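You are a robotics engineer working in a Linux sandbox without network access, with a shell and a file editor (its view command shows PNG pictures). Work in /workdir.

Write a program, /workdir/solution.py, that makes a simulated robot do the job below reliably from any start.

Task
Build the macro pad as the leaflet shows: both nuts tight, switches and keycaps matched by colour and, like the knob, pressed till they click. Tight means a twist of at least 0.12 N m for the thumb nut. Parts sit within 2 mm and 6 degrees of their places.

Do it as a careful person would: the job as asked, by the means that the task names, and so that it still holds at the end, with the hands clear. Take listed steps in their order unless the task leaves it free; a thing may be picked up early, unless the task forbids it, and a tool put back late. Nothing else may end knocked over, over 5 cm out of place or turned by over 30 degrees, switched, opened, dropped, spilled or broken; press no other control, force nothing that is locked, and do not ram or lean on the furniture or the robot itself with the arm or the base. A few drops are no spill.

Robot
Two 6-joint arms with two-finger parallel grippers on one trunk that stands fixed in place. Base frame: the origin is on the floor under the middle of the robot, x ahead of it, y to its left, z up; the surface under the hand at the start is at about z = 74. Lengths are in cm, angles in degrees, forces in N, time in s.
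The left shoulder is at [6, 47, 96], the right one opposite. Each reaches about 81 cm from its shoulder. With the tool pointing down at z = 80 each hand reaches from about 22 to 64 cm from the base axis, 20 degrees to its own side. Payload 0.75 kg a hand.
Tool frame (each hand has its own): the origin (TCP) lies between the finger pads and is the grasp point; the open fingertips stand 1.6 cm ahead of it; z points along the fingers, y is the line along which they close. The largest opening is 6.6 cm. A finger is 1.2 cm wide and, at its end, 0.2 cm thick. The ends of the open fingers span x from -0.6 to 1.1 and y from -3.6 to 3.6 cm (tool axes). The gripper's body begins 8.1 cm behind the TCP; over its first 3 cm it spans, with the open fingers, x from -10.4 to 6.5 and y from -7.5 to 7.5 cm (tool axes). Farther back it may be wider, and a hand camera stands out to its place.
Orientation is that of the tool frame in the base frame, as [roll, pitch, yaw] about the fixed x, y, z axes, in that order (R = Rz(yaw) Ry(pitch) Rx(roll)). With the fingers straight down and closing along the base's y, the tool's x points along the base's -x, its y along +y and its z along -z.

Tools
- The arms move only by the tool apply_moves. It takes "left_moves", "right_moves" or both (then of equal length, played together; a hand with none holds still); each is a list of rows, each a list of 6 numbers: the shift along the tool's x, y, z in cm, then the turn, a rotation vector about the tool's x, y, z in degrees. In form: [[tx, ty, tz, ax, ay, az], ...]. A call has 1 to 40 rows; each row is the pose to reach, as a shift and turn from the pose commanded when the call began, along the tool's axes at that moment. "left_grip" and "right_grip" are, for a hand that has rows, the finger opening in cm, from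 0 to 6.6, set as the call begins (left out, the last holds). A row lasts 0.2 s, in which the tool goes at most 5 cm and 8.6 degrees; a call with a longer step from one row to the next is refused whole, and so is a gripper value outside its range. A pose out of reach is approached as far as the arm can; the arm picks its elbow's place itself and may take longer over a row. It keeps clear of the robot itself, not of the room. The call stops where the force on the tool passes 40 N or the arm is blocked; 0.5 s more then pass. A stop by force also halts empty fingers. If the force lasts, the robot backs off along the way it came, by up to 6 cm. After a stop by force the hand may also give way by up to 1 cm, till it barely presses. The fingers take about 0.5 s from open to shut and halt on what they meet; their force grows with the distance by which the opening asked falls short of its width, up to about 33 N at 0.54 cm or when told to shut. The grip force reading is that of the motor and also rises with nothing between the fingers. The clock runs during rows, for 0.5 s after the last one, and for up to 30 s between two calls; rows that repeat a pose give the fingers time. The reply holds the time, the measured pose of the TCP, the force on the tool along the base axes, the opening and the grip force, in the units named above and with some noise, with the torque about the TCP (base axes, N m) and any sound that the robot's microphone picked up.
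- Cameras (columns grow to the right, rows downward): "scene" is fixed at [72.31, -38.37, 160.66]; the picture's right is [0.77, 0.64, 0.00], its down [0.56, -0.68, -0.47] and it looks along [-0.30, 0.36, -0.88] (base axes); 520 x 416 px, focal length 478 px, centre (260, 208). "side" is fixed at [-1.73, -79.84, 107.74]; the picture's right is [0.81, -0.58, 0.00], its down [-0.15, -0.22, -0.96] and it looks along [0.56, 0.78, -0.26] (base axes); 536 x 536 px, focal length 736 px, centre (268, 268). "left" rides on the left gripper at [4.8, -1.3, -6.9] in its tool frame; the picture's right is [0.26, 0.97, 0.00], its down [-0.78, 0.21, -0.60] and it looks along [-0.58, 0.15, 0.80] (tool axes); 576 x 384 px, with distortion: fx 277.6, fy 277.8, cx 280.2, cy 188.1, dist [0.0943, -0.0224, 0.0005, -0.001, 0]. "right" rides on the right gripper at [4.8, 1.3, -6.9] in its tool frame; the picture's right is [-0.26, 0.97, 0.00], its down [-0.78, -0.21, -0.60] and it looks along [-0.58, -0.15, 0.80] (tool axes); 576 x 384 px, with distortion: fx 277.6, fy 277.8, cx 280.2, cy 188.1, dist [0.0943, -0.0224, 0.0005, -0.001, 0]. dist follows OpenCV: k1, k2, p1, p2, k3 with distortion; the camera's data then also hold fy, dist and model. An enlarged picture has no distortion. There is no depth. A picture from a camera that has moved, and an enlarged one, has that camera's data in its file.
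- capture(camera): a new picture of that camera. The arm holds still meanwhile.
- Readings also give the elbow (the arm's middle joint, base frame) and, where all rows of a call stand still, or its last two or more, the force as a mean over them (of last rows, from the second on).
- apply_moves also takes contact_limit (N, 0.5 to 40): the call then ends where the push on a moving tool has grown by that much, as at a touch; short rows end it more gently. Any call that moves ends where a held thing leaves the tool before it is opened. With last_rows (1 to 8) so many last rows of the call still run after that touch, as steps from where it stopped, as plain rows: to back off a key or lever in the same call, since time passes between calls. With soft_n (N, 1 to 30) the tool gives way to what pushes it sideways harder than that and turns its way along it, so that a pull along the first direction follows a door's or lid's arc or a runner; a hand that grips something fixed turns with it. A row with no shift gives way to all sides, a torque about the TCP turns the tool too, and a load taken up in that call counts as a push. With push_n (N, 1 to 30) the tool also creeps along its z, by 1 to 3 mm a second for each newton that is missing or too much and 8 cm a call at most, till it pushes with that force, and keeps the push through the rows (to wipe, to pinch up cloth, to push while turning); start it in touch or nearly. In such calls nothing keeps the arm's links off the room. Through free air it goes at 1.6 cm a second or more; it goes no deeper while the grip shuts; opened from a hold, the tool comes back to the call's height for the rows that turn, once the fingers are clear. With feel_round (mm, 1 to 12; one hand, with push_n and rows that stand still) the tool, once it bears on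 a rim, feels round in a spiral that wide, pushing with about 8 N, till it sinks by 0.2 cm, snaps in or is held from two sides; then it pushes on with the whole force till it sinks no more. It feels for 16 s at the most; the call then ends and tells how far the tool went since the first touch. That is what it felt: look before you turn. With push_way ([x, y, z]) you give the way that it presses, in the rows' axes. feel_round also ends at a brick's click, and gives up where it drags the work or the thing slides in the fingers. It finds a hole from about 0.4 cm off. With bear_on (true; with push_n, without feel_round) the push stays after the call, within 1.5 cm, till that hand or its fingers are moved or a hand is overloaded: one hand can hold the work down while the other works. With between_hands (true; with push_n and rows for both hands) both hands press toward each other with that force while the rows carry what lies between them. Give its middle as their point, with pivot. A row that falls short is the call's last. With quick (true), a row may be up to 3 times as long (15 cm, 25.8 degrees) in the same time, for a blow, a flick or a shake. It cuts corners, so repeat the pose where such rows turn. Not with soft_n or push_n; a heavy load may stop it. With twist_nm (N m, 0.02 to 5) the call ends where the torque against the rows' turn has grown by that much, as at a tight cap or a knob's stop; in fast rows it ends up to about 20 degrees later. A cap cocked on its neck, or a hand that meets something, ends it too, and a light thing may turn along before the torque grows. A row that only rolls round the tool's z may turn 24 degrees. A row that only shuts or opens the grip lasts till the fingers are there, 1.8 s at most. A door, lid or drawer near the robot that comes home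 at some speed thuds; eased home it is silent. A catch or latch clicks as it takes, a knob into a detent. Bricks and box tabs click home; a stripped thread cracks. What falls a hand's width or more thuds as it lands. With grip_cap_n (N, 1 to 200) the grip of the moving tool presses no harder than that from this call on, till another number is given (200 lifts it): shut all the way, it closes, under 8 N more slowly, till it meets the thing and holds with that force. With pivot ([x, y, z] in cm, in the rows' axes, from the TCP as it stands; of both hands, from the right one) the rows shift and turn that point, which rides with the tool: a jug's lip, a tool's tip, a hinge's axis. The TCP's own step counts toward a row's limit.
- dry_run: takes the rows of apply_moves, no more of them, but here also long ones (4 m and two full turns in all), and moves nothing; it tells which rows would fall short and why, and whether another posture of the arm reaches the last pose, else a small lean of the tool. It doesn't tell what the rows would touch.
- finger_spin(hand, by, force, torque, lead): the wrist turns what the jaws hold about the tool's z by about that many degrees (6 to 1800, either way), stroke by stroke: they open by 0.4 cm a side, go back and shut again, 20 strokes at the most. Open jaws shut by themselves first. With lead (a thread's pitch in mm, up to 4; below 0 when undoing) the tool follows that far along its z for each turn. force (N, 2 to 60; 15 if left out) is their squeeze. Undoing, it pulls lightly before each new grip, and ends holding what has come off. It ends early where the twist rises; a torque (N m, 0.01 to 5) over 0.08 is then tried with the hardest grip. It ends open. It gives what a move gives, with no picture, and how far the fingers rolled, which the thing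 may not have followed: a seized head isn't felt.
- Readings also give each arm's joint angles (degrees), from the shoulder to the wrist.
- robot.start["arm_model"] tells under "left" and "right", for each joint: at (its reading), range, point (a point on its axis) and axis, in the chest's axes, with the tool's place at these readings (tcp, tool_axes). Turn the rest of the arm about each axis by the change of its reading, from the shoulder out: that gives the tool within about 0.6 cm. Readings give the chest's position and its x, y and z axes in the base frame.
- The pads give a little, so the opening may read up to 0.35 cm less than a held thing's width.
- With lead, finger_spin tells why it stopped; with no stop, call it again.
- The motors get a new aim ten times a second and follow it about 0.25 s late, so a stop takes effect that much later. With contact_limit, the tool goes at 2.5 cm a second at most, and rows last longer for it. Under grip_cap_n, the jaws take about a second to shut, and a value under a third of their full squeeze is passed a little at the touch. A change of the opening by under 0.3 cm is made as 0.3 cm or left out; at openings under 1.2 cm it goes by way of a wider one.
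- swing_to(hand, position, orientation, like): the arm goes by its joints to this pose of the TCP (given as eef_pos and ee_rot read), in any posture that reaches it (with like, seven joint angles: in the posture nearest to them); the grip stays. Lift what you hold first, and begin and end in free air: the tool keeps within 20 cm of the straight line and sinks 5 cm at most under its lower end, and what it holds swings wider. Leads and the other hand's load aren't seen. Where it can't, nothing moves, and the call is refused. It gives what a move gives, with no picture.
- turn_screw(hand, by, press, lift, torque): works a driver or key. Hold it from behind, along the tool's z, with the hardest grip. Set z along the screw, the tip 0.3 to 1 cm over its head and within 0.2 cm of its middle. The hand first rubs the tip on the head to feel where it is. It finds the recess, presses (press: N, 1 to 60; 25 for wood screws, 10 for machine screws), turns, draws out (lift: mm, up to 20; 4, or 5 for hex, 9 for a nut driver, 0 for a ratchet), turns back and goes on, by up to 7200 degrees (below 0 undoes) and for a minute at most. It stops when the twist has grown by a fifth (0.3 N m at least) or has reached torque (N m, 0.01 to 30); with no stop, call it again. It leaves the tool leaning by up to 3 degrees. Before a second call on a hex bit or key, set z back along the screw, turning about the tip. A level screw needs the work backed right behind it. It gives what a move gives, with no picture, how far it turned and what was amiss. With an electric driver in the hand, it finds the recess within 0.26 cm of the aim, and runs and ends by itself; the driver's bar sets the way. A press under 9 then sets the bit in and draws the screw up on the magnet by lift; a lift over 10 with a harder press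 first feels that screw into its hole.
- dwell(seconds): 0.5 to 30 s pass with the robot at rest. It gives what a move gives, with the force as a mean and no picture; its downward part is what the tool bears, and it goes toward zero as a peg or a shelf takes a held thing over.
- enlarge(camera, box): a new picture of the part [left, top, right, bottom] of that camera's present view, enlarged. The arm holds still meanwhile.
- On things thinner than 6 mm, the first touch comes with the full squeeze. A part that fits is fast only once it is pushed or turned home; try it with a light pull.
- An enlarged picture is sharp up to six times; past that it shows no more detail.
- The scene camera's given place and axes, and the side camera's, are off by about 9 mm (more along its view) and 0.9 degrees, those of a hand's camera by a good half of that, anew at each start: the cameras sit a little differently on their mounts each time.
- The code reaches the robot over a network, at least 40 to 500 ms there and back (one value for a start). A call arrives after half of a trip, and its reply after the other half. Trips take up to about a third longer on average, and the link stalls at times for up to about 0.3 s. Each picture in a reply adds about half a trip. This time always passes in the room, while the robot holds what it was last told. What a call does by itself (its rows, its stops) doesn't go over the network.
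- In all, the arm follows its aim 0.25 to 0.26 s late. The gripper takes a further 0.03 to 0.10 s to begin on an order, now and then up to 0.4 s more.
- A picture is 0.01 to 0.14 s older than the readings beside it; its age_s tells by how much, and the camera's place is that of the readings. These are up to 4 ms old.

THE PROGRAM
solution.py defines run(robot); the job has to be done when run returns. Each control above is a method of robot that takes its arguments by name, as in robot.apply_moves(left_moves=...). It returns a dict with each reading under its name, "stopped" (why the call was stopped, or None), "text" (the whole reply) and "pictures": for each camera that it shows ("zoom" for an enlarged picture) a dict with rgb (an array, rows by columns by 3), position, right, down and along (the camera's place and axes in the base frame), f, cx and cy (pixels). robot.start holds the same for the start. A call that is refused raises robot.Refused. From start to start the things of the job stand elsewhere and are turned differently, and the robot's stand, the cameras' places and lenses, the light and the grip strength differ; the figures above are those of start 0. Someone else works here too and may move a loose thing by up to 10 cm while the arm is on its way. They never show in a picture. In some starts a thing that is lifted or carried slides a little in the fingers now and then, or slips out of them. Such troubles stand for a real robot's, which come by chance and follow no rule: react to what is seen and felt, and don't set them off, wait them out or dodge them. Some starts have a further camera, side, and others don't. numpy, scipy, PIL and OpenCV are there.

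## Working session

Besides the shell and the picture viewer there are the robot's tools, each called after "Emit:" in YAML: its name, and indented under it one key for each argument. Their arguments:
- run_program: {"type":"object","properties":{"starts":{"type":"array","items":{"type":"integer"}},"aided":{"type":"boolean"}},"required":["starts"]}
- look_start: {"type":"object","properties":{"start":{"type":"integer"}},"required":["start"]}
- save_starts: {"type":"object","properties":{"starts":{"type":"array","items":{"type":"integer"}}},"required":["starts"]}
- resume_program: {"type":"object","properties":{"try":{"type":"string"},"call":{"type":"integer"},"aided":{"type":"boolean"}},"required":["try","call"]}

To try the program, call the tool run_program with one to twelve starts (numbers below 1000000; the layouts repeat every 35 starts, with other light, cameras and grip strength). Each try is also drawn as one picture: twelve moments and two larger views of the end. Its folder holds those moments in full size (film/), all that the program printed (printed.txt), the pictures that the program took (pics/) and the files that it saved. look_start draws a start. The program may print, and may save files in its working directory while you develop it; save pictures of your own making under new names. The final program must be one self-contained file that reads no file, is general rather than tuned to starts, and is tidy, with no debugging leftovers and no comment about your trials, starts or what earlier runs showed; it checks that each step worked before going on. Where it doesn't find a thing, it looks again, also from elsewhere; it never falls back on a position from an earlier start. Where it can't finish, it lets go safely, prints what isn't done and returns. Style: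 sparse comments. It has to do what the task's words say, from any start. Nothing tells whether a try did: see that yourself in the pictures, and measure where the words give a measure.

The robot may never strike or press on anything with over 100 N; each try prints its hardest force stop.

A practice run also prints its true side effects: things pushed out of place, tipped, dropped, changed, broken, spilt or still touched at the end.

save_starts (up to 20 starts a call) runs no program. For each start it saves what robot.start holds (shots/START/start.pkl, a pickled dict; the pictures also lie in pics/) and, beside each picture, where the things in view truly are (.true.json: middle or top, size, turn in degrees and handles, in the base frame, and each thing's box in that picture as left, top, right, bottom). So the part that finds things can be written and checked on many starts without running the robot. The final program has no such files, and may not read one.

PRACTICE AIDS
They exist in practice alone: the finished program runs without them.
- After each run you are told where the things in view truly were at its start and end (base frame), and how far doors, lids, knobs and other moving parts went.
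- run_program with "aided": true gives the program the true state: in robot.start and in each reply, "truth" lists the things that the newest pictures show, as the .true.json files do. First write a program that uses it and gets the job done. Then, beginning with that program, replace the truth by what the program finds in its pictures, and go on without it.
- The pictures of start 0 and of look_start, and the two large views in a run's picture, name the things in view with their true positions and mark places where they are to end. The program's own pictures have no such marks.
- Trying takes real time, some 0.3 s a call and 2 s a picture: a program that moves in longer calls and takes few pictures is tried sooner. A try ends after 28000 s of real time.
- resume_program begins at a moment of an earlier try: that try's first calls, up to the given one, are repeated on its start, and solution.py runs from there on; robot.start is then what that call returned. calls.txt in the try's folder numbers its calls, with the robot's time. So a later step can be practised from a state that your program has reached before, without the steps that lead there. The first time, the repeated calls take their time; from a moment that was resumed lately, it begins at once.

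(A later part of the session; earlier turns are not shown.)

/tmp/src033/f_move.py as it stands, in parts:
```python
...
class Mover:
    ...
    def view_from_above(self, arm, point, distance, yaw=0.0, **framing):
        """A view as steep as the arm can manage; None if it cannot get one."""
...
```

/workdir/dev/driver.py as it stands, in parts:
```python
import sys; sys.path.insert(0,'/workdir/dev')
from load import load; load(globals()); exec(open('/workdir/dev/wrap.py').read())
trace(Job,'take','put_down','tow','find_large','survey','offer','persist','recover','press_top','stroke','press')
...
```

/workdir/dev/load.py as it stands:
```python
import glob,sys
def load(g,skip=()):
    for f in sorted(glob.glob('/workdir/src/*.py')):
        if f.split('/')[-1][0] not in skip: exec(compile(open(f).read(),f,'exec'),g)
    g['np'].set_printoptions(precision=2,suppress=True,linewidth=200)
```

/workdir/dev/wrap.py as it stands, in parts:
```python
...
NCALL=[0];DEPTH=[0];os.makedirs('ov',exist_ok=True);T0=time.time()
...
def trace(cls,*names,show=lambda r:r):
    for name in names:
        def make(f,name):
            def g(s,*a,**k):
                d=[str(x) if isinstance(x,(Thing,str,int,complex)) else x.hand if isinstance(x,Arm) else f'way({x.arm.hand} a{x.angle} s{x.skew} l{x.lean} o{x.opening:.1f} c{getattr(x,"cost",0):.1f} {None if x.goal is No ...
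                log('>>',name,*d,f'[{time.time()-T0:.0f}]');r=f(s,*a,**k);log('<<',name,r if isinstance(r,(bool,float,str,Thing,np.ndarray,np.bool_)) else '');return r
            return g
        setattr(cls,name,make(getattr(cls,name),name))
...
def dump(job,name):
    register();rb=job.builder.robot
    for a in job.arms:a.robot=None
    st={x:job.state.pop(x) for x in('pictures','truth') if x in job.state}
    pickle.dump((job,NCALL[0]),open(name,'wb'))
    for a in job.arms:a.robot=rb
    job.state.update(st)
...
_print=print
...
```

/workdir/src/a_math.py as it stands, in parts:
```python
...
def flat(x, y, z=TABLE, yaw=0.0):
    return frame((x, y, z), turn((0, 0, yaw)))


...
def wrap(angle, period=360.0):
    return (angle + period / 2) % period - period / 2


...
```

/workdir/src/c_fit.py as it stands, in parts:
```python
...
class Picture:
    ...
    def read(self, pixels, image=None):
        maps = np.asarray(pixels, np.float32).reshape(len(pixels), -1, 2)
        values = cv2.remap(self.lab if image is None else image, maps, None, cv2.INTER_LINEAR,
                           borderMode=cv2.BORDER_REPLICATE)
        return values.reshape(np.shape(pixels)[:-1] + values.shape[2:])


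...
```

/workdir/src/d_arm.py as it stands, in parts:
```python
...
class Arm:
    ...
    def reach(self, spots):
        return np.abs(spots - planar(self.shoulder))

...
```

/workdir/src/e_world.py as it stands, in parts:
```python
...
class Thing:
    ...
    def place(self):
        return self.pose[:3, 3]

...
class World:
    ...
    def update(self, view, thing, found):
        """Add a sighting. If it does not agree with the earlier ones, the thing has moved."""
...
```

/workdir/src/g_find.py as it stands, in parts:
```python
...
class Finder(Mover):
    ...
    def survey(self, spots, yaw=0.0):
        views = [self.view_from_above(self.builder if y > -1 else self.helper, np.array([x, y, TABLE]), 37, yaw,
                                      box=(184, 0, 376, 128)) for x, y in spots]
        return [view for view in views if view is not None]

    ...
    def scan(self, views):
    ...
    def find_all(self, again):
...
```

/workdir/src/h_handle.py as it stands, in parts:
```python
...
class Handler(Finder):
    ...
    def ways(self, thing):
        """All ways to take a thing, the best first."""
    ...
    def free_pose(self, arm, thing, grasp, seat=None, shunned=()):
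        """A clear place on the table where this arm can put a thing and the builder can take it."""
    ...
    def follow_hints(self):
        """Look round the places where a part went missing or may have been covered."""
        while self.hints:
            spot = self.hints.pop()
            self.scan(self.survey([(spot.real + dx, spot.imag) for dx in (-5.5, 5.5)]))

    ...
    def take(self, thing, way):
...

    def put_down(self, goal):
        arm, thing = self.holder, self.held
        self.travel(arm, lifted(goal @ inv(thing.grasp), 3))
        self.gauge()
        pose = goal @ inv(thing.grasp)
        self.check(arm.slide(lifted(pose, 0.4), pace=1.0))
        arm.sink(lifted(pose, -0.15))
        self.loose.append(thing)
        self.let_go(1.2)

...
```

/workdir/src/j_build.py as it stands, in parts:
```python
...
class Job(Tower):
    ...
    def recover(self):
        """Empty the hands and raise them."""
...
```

View /workdir/view/m.png

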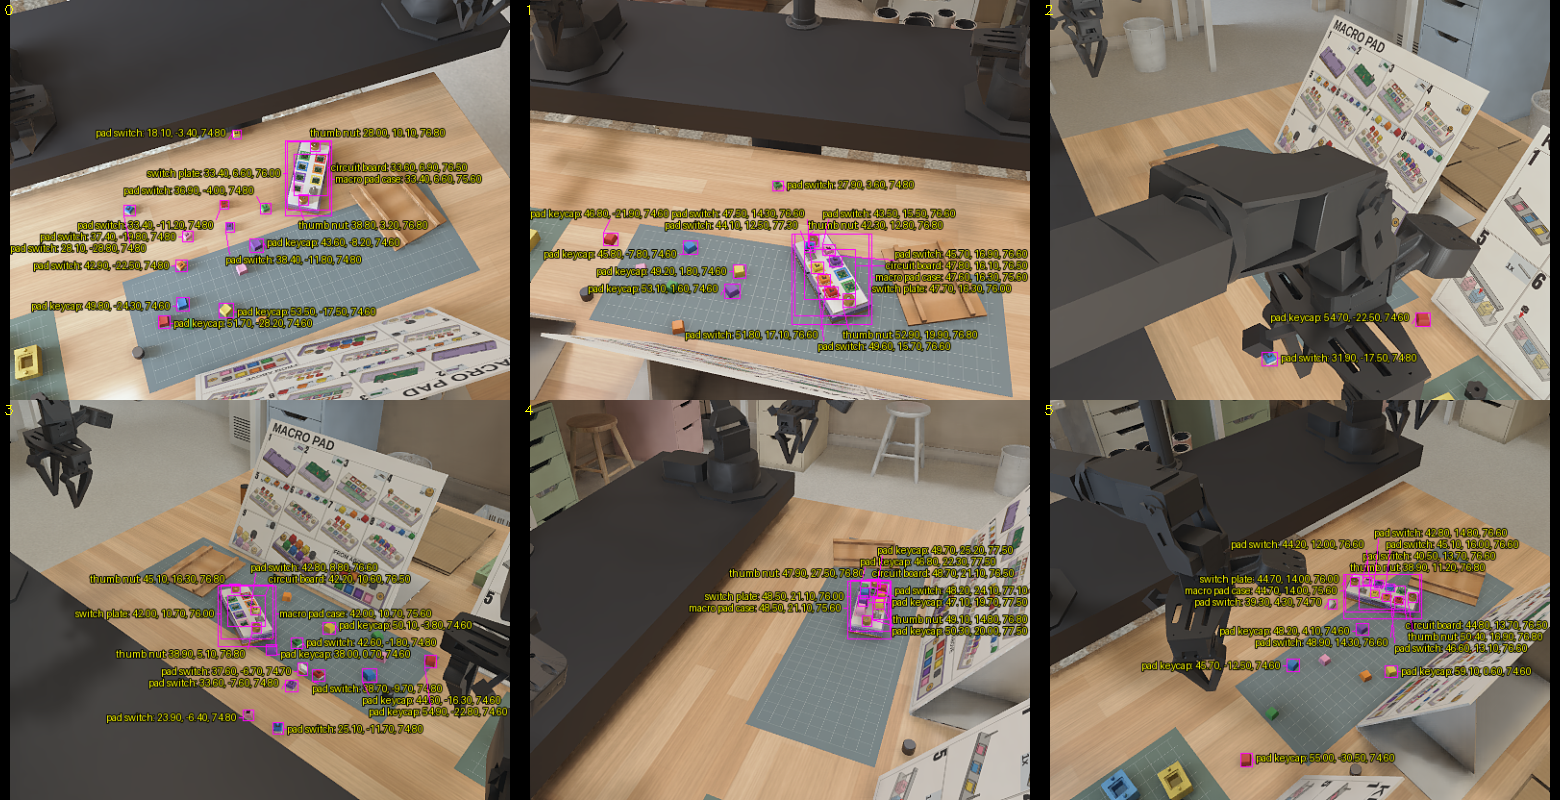

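```bash
cd /workdir
cat > solution.py <<'E'
import sys; sys.path.insert(0,'/workdir/dev')
from load import load; load(globals()); exec(open('/workdir/dev/wrap.py').read())
trace(Job,'take','put_down')
HOLDS.update(switch=(0.1,1.46),cap=(0.08,1.73),nut=(0.1,1.67),knob=(0.12,1.8))
def run(robot):
    job=Job(robot);job.find_all(False);rng=np.random.default_rng(1);out=[];job.stage=2
    dump(job,f'{NCALL[0]}_s1.pkl')
    for n in range(36):
        kind=('knob','switch','knob','cap')[n%4]
        ts=[t for t in job.loose if t.kind==kind and min(a.reach(t.spot) for a in job.arms)<66 and t.score>.6] or [t for t in job.loose if t.kind=='nut']
        t=min(ts,key=lambda t:job.builder.reach(t.spot))
        try:
            way=job.ways(t)[0]
            if not job.take(t,way):job.follow_hints();continue
            far=copy.copy(t);goal=None
            for _ in range(9):
                far.pose=flat(rng.uniform(26,45),rng.uniform(-8,25))
                if abs(far.spot-t.spot)>12:goal=job.free_pose(way.arm,far,t.grasp)
                if goal is not None:break
            g=t.grasp.copy();job.put_down(t.pose if goal is None else goal)
            d=gap(g,t.grasp);out.append(f'{t.kind[:2]}{d[2]:+.2f}'+(f'(x{d[0]:+.1f} p{d[4]:.0f})' if abs(d[0])>.25 or abs(d[4])>4 else ''))
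        except Exception as e:
            out.append(f'{t.kind[:2]}:{"DROP" if "left the" in str(e) else str(e)[:20]}@{NCALL[0]}')
            try:
                arm=job.holder;job.recover();job.hints=[]
                for yaw in(0,50):job.view_from_above(arm,np.array([*t.place[:2],TABLE]),26,yaw,width=26)
                dump(job,f'{NCALL[0]}_d.pkl')
                job.scan(job.survey([(t.place[0]+dx,t.place[1]) for dx in(-5,5)]))
            except Exception as e:out.append(str(e)[:20])
    _print(*out)
E
```

```text
(no output)
```

Emit:
run_program:
  starts: [70,76,78,79,81]

```text
start 70: the program ran to its end; ended at 1326 s after 870 calls; force stops 0; side effects: none; picture: runs/035_start70/film.png
truly, at the start (base frame, cm): macro pad case middle [53.7, -0.1, 75.6], turned -90.0 degrees; circuit board middle [40.5, 14.5, 76.4], turned -151.0 degrees; switch plate middle [49.5, 21.2, 75.5], turned -79.0 degrees; thumb nut middle [38.1, -16.1, 74.5], turned 19.0 degrees; thumb nut middle [44.8, 3.1, 74.5], turned -123.0 degrees; pad switch middle [36.9, -4.0, 74.8], turned 94.0 degrees; pad switch middle [33.4, -11.2, 74.8], turned -12.0 degrees; pad switch middle [37.4, -19.8, 74.8], turned 108.0 degrees; pad switch middle [28.1, -28.8, 74.8], turned 131.0 degrees; pad switch middle [46.0, -18.9, 74.8], turned -119.0 degrees; pad switch middle [38.4, -11.8, 74.8], turned -106.0 degrees; pad switch middle [42.9, -22.5, 74.8], turned -66.0 degrees; pad keycap middle [43.6, -8.2, 74.6], turned -169.0 degrees; pad keycap middle [53.5, -17.5, 74.6], turned -151.0 degrees; pad keycap middle [49.8, -24.3, 74.6], turned -92.0 degrees; pad keycap middle [51.7, -28.2, 74.6], turned -98.0 degrees
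truly, at the end (base frame, cm): macro pad case middle [53.7, -0.1, 75.6], turned -90.0 degrees; circuit board middle [40.5, 14.5, 76.4], turned -151.0 degrees; switch plate middle [49.5, 21.2, 75.5], turned -79.0 degrees; thumb nut middle [38.1, -16.1, 74.5], turned 19.0 degrees; thumb nut middle [44.8, 3.1, 74.5], turned -123.0 degrees; pad switch middle [28.0, 0.9, 74.8], turned -64.0 degrees; pad switch middle [33.4, -11.2, 74.8], turned -12.0 degrees; pad switch middle [37.4, -19.8, 74.8], turned 108.0 degrees; pad switch middle [28.1, -28.8, 74.8], turned 131.0 degrees; pad switch middle [46.0, -18.9, 74.8], turned -119.0 degrees; pad switch middle [38.4, -11.8, 74.8], turned -106.0 degrees; pad switch middle [42.9, -22.5, 74.8], turned -66.0 degrees; pad keycap middle [31.2, 4.0, 74.6], turned -116.0 degrees; pad keycap middle [53.5, -17.5, 74.6], turned -151.0 degrees; pad keycap middle [49.8, -24.3, 74.6], turned -92.0 degrees; pad keycap middle [51.7, -28.2, 74.6], turned -98.0 degrees
kn+0.09 sw+0.03 kn+0.22 ca+0.06 kn-0.08 sw+0.09 kn-0.01 ca+0.14 kn+0.08 sw-0.07 kn-0.02 ca+0.11 kn+0.08 sw-0.12 kn-0.06 ca+0.12 kn+0.09 sw-0.07 kn+0.06 ca+0.13 kn+0.15 sw-0.02 kn+0.17 ca+0.10 kn+0.16 sw-0.15 kn+0.14 ca+0.06 kn+0.14 sw-0.09 kn+0.12 ca+0.03 kn+0.10 sw-0.04 kn+0.12 ca+0.04

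start 76: the program ran to its end; ended at 1186 s after 623 calls; force stops 0; side effects: none; picture: runs/035_start76/film.png
truly, at the start (base frame, cm): macro pad case middle [54.9, 13.4, 75.6], turned -105.0 degrees; circuit board middle [40.5, 3.4, 75.3], turned 0.0 degrees; switch plate middle [48.9, 33.9, 75.5], turned -70.0 degrees; thumb nut middle [38.8, 20.1, 74.5], turned 65.0 degrees; thumb nut middle [43.8, 10.5, 74.5], turned -8.0 degrees; pad switch middle [27.9, 3.6, 74.8], turned 44.0 degrees; pad switch middle [32.1, 1.6, 74.8], turned 101.0 degrees; pad switch middle [27.5, -1.1, 74.8], turned 49.0 degrees; pad switch middle [45.6, -12.5, 74.8], turned 19.0 degrees; pad switch middle [43.0, -2.2, 74.8], turned -89.0 degrees; pad switch middle [50.3, -4.1, 74.8], turned -76.0 degrees; pad switch middle [50.9, -9.5, 74.8], turned -88.0 degrees; pad keycap middle [53.1, 1.6, 74.6], turned -45.0 degrees; pad keycap middle [49.2, 1.8, 74.6], turned -67.0 degrees; pad keycap middle [45.8, -7.8, 74.6], turned 142.0 degrees; pad keycap middle [46.8, -21.9, 74.6], turned 85.0 degrees
truly, at the end (base frame, cm): macro pad case middle [54.9, 13.4, 75.6], turned -105.0 degrees; circuit board middle [40.5, 3.4, 75.3], turned 0.0 degrees; switch plate middle [48.9, 33.9, 75.5], turned -70.0 degrees; thumb nut middle [38.8, 20.1, 74.5], turned 65.0 degrees; thumb nut middle [43.8, 10.5, 74.5], turned -8.0 degrees; pad switch middle [39.0, 8.9, 74.8], turned 41.0 degrees; pad switch middle [32.1, 1.6, 74.8], turned 101.0 degrees; pad switch middle [27.5, -1.1, 74.8], turned 49.0 degrees; pad switch middle [45.6, -12.5, 74.8], turned 19.0 degrees; pad switch middle [43.0, -2.2, 74.8], turned -89.0 degrees; pad switch middle [50.3, -4.1,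 74.8], turned -76.0 degrees; pad switch middle [50.9, -9.5, 74.8], turned -88.0 degrees; pad keycap middle [53.1, 1.6, 74.6], turned -45.0 degrees; pad keycap middle [31.2, 5.8, 74.6], turned -58.0 degrees; pad keycap middle [45.8, -7.8, 74.6], turned 142.0 degrees; pad keycap middle [46.8, -21.9, 74.6], turned 85.0 degrees
kn-0.01 sw+0.02 kn+0.12 ca+0.09 kn+0.10 sw+0.03 kn+0.13 ca+0.06 kn+0.09 sw-0.00 kn+0.11 ca+0.04 kn+0.08 sw-0.03 kn+0.08 ca+0.03 kn+0.09 sw-0.03 kn+0.08 ca+0.04 sw-0.04 ca+0.03 sw-0.03 ca+0.02 sw-0.03 ca+0.01 sw-0.05 ca+0.03

start 78: the program ran to its end; ended at 1352 s after 808 calls; force stops 0; side effects: none; picture: runs/035_start78/film.png
truly, at the start (base frame, cm): macro pad case middle [48.8, 15.9, 75.6], turned -104.0 degrees; circuit board middle [37.0, 16.1, 75.9], turned -99.0 degrees; switch plate middle [44.7, 34.0, 75.5], turned -88.0 degrees; thumb nut middle [35.2, 21.2, 74.5], turned 47.0 degrees; thumb nut middle [35.2, 3.7, 74.5], turned -76.0 degrees; pad switch middle [40.5, 2.1, 74.8], turned -111.0 degrees; pad switch middle [23.1, -1.7, 74.8], turned -13.0 degrees; pad switch middle [37.3, -12.6, 74.8], turned 3.0 degrees; pad switch middle [31.9, -17.5, 74.8], turned 0.0 degrees; pad switch middle [40.7, 7.7, 74.8], turned -70.0 degrees; pad switch middle [37.5, -2.5, 74.8], turned -91.0 degrees; pad switch middle [42.4, -2.6, 74.8], turned -47.0 degrees; pad keycap middle [46.9, -0.6, 74.6], turned 139.0 degrees; pad keycap middle [42.3, -9.2, 74.6], turned -87.0 degrees; pad keycap middle [51.2, -11.1, 74.6], turned -108.0 degrees; pad keycap middle [54.7, -22.5, 74.6], turned 151.0 degrees
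truly, at the end (base frame, cm): macro pad case middle [48.8, 15.9, 75.6], turned -104.0 degrees; circuit board middle [37.0, 16.1, 75.9], turned -99.0 degrees; switch plate middle [44.7, 34.0, 75.5], turned -88.0 degrees; thumb nut middle [35.2, 21.2, 74.5], turned 47.0 degrees; thumb nut middle [30.9, 18.3, 74.5], turned -62.0 degrees; pad switch middle [40.5, 2.1, 74.8], turned -111.0 degrees; pad switch middle [30.8, 8.4, 74.8], turned -147.0 degrees; pad switch middle [37.3, -12.6, 74.8], turned 3.0 degrees; pad switch middle [31.9, -17.5, 74.8], turned 0.0 degrees; pad switch middle [40.7, 7.7, 74.8], turned -70.0 degrees; pad switch middle [37.5, -2.5, 74.8], turned -91.0 degrees; pad switch middle [42.4, -2.6, 74.8], turned -47.0 degrees; pad keycap middle [35.9, 7.3, 74.6], turned 127.0 degrees; pad keycap middle [42.3, -9.2, 74.6], turned -87.0 degrees; pad keycap middle [51.2, -11.1, 74.6], turned -108.0 degrees; pad keycap middle [54.7, -22.5, 74.6], turned 151.0 degrees
kn+0.05 sw+0.00 kn+0.08 ca+0.10 kn+0.08 sw+0.00 kn+0.07 ca+0.07 kn+0.06 sw-0.00 kn+0.09 ca+0.11 sw+0.03 nu-0.03 ca+0.07 nu-0.03 sw-0.03 nu-0.04 ca+0.05 nu-0.03 sw+0.05 nu-0.03 ca+0.11 nu-0.01 sw-0.02 nu+0.06 ca+0.06 nu+0.02 sw-0.02 nu+0.06 ca+0.04 nu-0.01 sw+0.04 nu-0.02 ca+0.04

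start 79: the program ran to its end; ended at 1487 s after 697 calls; force stops 0; side effects: none; picture: runs/035_start79/film.png
truly, at the start (base frame, cm): macro pad case middle [45.2, 9.4, 75.6], turned -93.0 degrees; circuit board middle [29.7, 7.2, 75.3], turned 111.0 degrees; switch plate middle [51.9, 28.8, 75.5], turned -85.0 degrees; thumb nut middle [35.1, 24.6, 74.5], turned 125.0 degrees; thumb nut middle [36.5, 17.4, 74.5], turned 55.0 degrees; pad switch middle [42.6, -1.8, 74.8], turned -7.0 degrees; pad switch middle [38.7, -9.7, 74.8], turned -99.0 degrees; pad switch middle [23.9, -6.4, 74.8], turned -143.0 degrees; pad switch middle [25.1, -11.7, 74.8], turned 126.0 degrees; pad switch middle [55.6, -3.4, 74.8], turned -6.0 degrees; pad switch middle [33.6, -7.6, 74.8], turned -77.0 degrees; pad switch middle [39.1, -17.5, 74.8], turned 7.0 degrees; pad keycap middle [38.0, 0.7, 74.6], turned 42.0 degrees; pad keycap middle [50.1, -3.8, 74.6], turned 90.0 degrees; pad keycap middle [44.6, -16.3, 74.6], turned -110.0 degrees; pad keycap middle [54.9, -22.8, 74.6], turned -71.0 degrees
truly, at the end (base frame, cm): macro pad case middle [45.2, 9.4, 75.6], turned -93.0 degrees; circuit board middle [29.7, 7.2, 75.3], turned 111.0 degrees; switch plate middle [51.9, 28.8, 75.5], turned -85.0 degrees; thumb nut middle [35.1, 24.6, 74.5], turned 125.0 degrees; thumb nut middle [36.5, 17.4, 74.5], turned 55.0 degrees; pad switch middle [42.6, -1.8, 74.8], turned -7.0 degrees; pad switch middle [38.7, -9.7, 74.8], turned -99.0 degrees; pad switch middle [26.1, 1.3, 74.8], turned 158.0 degrees; pad switch middle [25.1, -11.7, 74.8], turned 126.0 degrees; pad switch middle [55.6, -3.4, 74.8], turned -6.0 degrees; pad switch middle [33.6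, -7.6, 74.8], turned -77.0 degrees; pad switch middle [39.1, -17.5, 74.8], turned 7.0 degrees; pad keycap middle [36.1, 12.0, 74.6], turned -49.0 degrees; pad keycap middle [50.1, -3.8, 74.6], turned 90.0 degrees; pad keycap middle [44.6, -16.3, 74.6], turned -110.0 degrees; pad keycap middle [54.9, -22.8, 74.6], turned -71.0 degrees
kn+0.14 sw-0.03 kn+0.09 ca+0.03 sw-0.03 ca+0.03 sw-0.01 ca+0.01 kn+0.06 sw-0.03 kn+0.04 ca+0.06 kn+0.05 sw-0.02 kn+0.04 ca+0.01 kn+0.02 sw-0.00 ca-0.02 sw-0.01 ca-0.00 sw+0.00 ca-0.03 sw-0.01 ca-0.01

start 81: the program ran to its end; ended at 1131 s after 747 calls; force stops 0; side effects: none; picture: runs/035_start81/film.png
truly, at the start (base frame, cm): macro pad case middle [52.4, 13.8, 75.6], turned -162.0 degrees; circuit board middle [45.5, 36.6, 76.1], turned -55.0 degrees; switch plate middle [54.5, 31.6, 75.5], turned -67.0 degrees; thumb nut middle [33.7, 15.8, 74.5], turned 158.0 degrees; thumb nut middle [31.2, 4.9, 74.5], turned 60.0 degrees; pad switch middle [39.6, 4.3, 74.8], turned -177.0 degrees; pad switch middle [40.3, -10.1, 74.8], turned 7.0 degrees; pad switch middle [44.4, -8.8, 74.8], turned -84.0 degrees; pad switch middle [40.6, -28.3, 74.8], turned 169.0 degrees; pad switch middle [54.5, 0.6, 74.8], turned -71.0 degrees; pad switch middle [45.9, -3.5, 74.8], turned -115.0 degrees; pad switch middle [48.1, -17.7, 74.8], turned -75.0 degrees; pad keycap middle [48.2, 4.1, 74.6], turned -93.0 degrees; pad keycap middle [59.1, 0.6, 74.6], turned -24.0 degrees; pad keycap middle [45.7, -12.5, 74.6], turned -78.0 degrees; pad keycap middle [55.0, -30.5, 74.6], turned -37.0 degrees
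truly, at the end (base frame, cm): macro pad case middle [52.4, 13.8, 75.6], turned -162.0 degrees; circuit board middle [45.5, 36.6, 76.1], turned -55.0 degrees; switch plate middle [54.5, 31.6, 75.5], turned -67.0 degrees; thumb nut middle [39.9, 8.5, 74.5], turned 163.0 degrees; thumb nut middle [26.8, 7.8, 74.5], turned 74.0 degrees; pad switch middle [35.9, 6.5, 74.8], turned -144.0 degrees; pad switch middle [40.3, -10.1, 74.8], turned 7.0 degrees; pad switch middle [44.4, -8.8, 74.8], turned -84.0 degrees; pad switch middle [40.6, -28.3, 74.8], turned 169.0 degrees; pad switch middle [54.5, 0.6, 74.8], turned -71.0 degrees; pad switch middle [45.9, -3.5, 74.8], turned -115.0 degrees; pad switch middle [48.1, -17.7, 74.8], turned -75.0 degrees; pad keycap middle [27.7, 0.7, 74.6], turned -155.0 degrees; pad keycap middle [59.1, 0.6, 74.6], turned -24.0 degrees; pad keycap middle [45.7, -12.5, 74.6], turned -78.0 degrees; pad keycap middle [55.0, -30.5, 74.6], turned -37.0 degrees
nu+0.01 sw+0.04 nu+0.02 nu+0.03 sw+0.03 nu+0.04 ca+0.05(x-0.4 p0) nu-0.01 sw-0.06 nu-0.03 ca+0.06 nu+0.01 sw-0.01 nu+0.02 ca+0.01 nu-0.02 sw-0.05 nu-0.04 ca+0.08 nu-0.12 sw+0.02 nu-0.03 ca+0.05 nu+0.03 sw-0.01 nu-0.05 ca+0.00 nu+0.02 sw-0.00 nu-0.00 ca+0.04 nu+0.01 sw-0.14 nu-0.02 ca+0.02
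```

```bash
cd /workdir
cd runs; grep -n "do not get down" -B16 034_start77/log.txt | head -18 | cut -c1-150; grep -n "do not get down" -B14 034_start70/log.txt | head -16 | cut -c1-150; sed -n '/persist the knob/,$p' 034_start73/log.txt | grep -E "take|identify|survey" | head -12 | cut -c1-150; grep -h things 034_start73/log.txt | tr '|' '\n' | grep -E "knob|leaf"; grep -h -E "kn|take" 035_start79/log.txt | grep -A2 "take knob" | grep -E "identify|False" | head -12 | cut -c1-100
```

```text
289-197 318s l enlar camera=left box=[129, 0, 432, 202] 
290-      search case 0.66 713 [-1.13 -0.36 -0.07  0.25  0.46 23.21] 
291-      fit case 0.71 962 [ 0.   -0.02  0.02  0.    0.07  0.06] 
292-<< tow 
293->> take board way(left a0 s0 l14 o6.5 c13.6 None) [288]
294-198 323s l apply 22r grip=6.53 -> [38.91, 15.6, 82.99] F[4.1, -4.9, -2.1] Tz-0.05 w6.6 g0.1 
295-199 323s l enlar camera=left box=[108, 0, 459, 233] 
296-      search board 0.83 352 [ 0.07  0.   -0.04  0.22  0.04  5.27] 
297-      fit board 0.83 591 [-0.   -0.    0.   -0.11  0.05 -0.  ] 
298-200 326s l apply 12r -> [40.34, 16.42, 76.94] F[-3.6, 3.3, 2.0] Tz-0.03 w6.6 g0.0 
299-201 327s l apply 2r -> [40.39, 16.43, 76.99] F[-1.1, 1.4, -0.7] Tz-0.03 w6.6 g0.2 
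300-202 328s l apply 2r -> [40.53, 16.43, 76.95] F[-1.8, 2.1, 3.9] Tz-0.02 w6.6 g0.1 
301-203 329s l apply 2r -> [40.47, 16.58, 76.71] F[-1.4, 2.5, 1.1] Tz0.02 w6.6 g0.1 
302-204 330s l apply 2r -> [40.5, 16.54, 76.71] F[-3.1, 4.5, 5.1] Tz0.05 w6.57 g0.0 
303-205 331s l apply 2r -> [40.51, 16.53, 76.7] F[-5.4, 5.7, 6.7] Tz0.03 w6.54 g0.0 
304-      sink 0.76 [-0.11  0.02 -0.76] [0.27 0.58 0.14]
305:!! the board: the fingers do not get down beside the part
--
854-537 988s r apply 2r -> [19.33, -2.88, 80.48] F[0.1, 0.5, 1.1] Tz0.05 w2.76 g0.1 
855-538 989s r apply 2r -> [19.35, -2.88, 80.35] F[0.4, -1.0, 1.1] Tz0.07 w2.76 g0.1 
856-539 990s r apply 2r -> [19.36, -2.91, 80.35] F[0.3, 0.2, 1.3] Tz0.06 w2.76 g0.1 
857-540 991s r apply 2r -> [19.39, -2.83, 80.34] F[0.0, -0.6, 1.4] Tz0.06 w2.76 g0.0 
858-541 992s r apply 2r -> [19.39, -2.91, 79.98] F[0.3, -2.3, 0.7] Tz-0.01 w2.76 g0.1 
859-542 993s r apply 2r -> [19.46, -3.05, 79.69] F[-1.0, -3.4, 1.1] Tz0.04 w2.76 g0.0 
860-543 994s r apply 2r -> [19.56, -2.86, 79.55] F[-0.1, -1.8, 1.3] Tz0.02 w2.76 g0.0 
861-544 995s r apply 2r -> [19.59, -2.81, 79.39] F[-0.3, -0.6, 1.0] Tz0.06 w2.76 g0.0 
862-545 996s r apply 2r -> [19.69, -2.72, 79.28] F[0.3, 0.4, 0.8] Tz0.02 w2.76 g0.1 
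863-546 997s r apply 2r -> [19.69, -2.73, 79.25] F[0.8, 1.4, 1.0] Tz0.08 w2.76 g0.1 
864-547 998s r apply 2r -> [19.64, -2.69, 79.11] F[0.9, 1.3, 0.2] Tz0.0 w2.76 g0.1 
865-548 999s r apply 2r -> [19.77, -2.8, 78.98] F[0.5, -0.2, 1.5] Tz0.06 w2.76 g0.1 
866-549 1000s r apply 2r -> [19.73, -2.67, 78.82] F[0.0, 1.6, 1.0] Tz0.04 w2.76 g0.1 
867-      sink 2.94 [-2.32 -0.   -2.94] [-0.73 -0.54 -0.26]
868:!! the yellow switch: the fingers do not get down beside the part
--
>> take knob way(right a15 s0 l42 o3.2 c3.5 [42. 11.]) [2153]
      identify knob 0.69 209 [-0.21 -0.08  0.19 -0.11  0.27 -5.52] 
<< take True
>> take knob way(left a255 s0 l0 o3.2 c0.0 None) [2209]
      identify knob 0.52 277 [0.21 0.23 0.11 0.26 0.69 2.63] 
<< take False
>> survey  [2220]
<< survey 
>> survey  [2228]
<< survey 
>> survey  [2238]
<< survey 
 knob [ 65.6 -13.3] 1 0.82 
 case [53.8 16.2] -85 0.00 leaflet 63.25
      identify knob 0.62 283 [-0.08  0.04  0.18 -0.21  0.28 -1.1 ] 
      identify knob 0.6 276 [ 0.01 -0.04  0.14  0.03  0.5   2.1 ] 
      identify knob 0.54 276 [ 0.01 -0.    0.14  0.18  0.43  0.1 ] 
<< take False
      identify knob 0.55 280 [-0.07  0.08  0.09  0.1   0.32 -0.57] 
<< take False
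      identify knob 0.54 277 [-0.07  0.03  0.06  0.04  0.32 -3.05] 
<< take False
      identify knob 0.54 276 [-0.07  0.03  0.06  0.17  0.27  0.08] 
<< take False
      identify knob 0.55 277 [-0.08  0.06  0.07  0.12  0.33 -0.46] 
      identify knob 0.6 274 [ 0.   -0.    0.1   0.31  0.48  1.89] 
```

```bash
cd /workdir && ls && wc -l src/*.py
```

```text
dev
pics
runs
shots
solution.py
src
start0
tools
view
   87 src/a_math.py
  157 src/b_shapes.py
  166 src/c_fit.py
  227 src/d_arm.py
  136 src/e_world.py
  101 src/f_move.py
  248 src/g_find.py
  222 src/h_handle.py
  131 src/i_tow.py
  251 src/j_build.py
 1726 total
```

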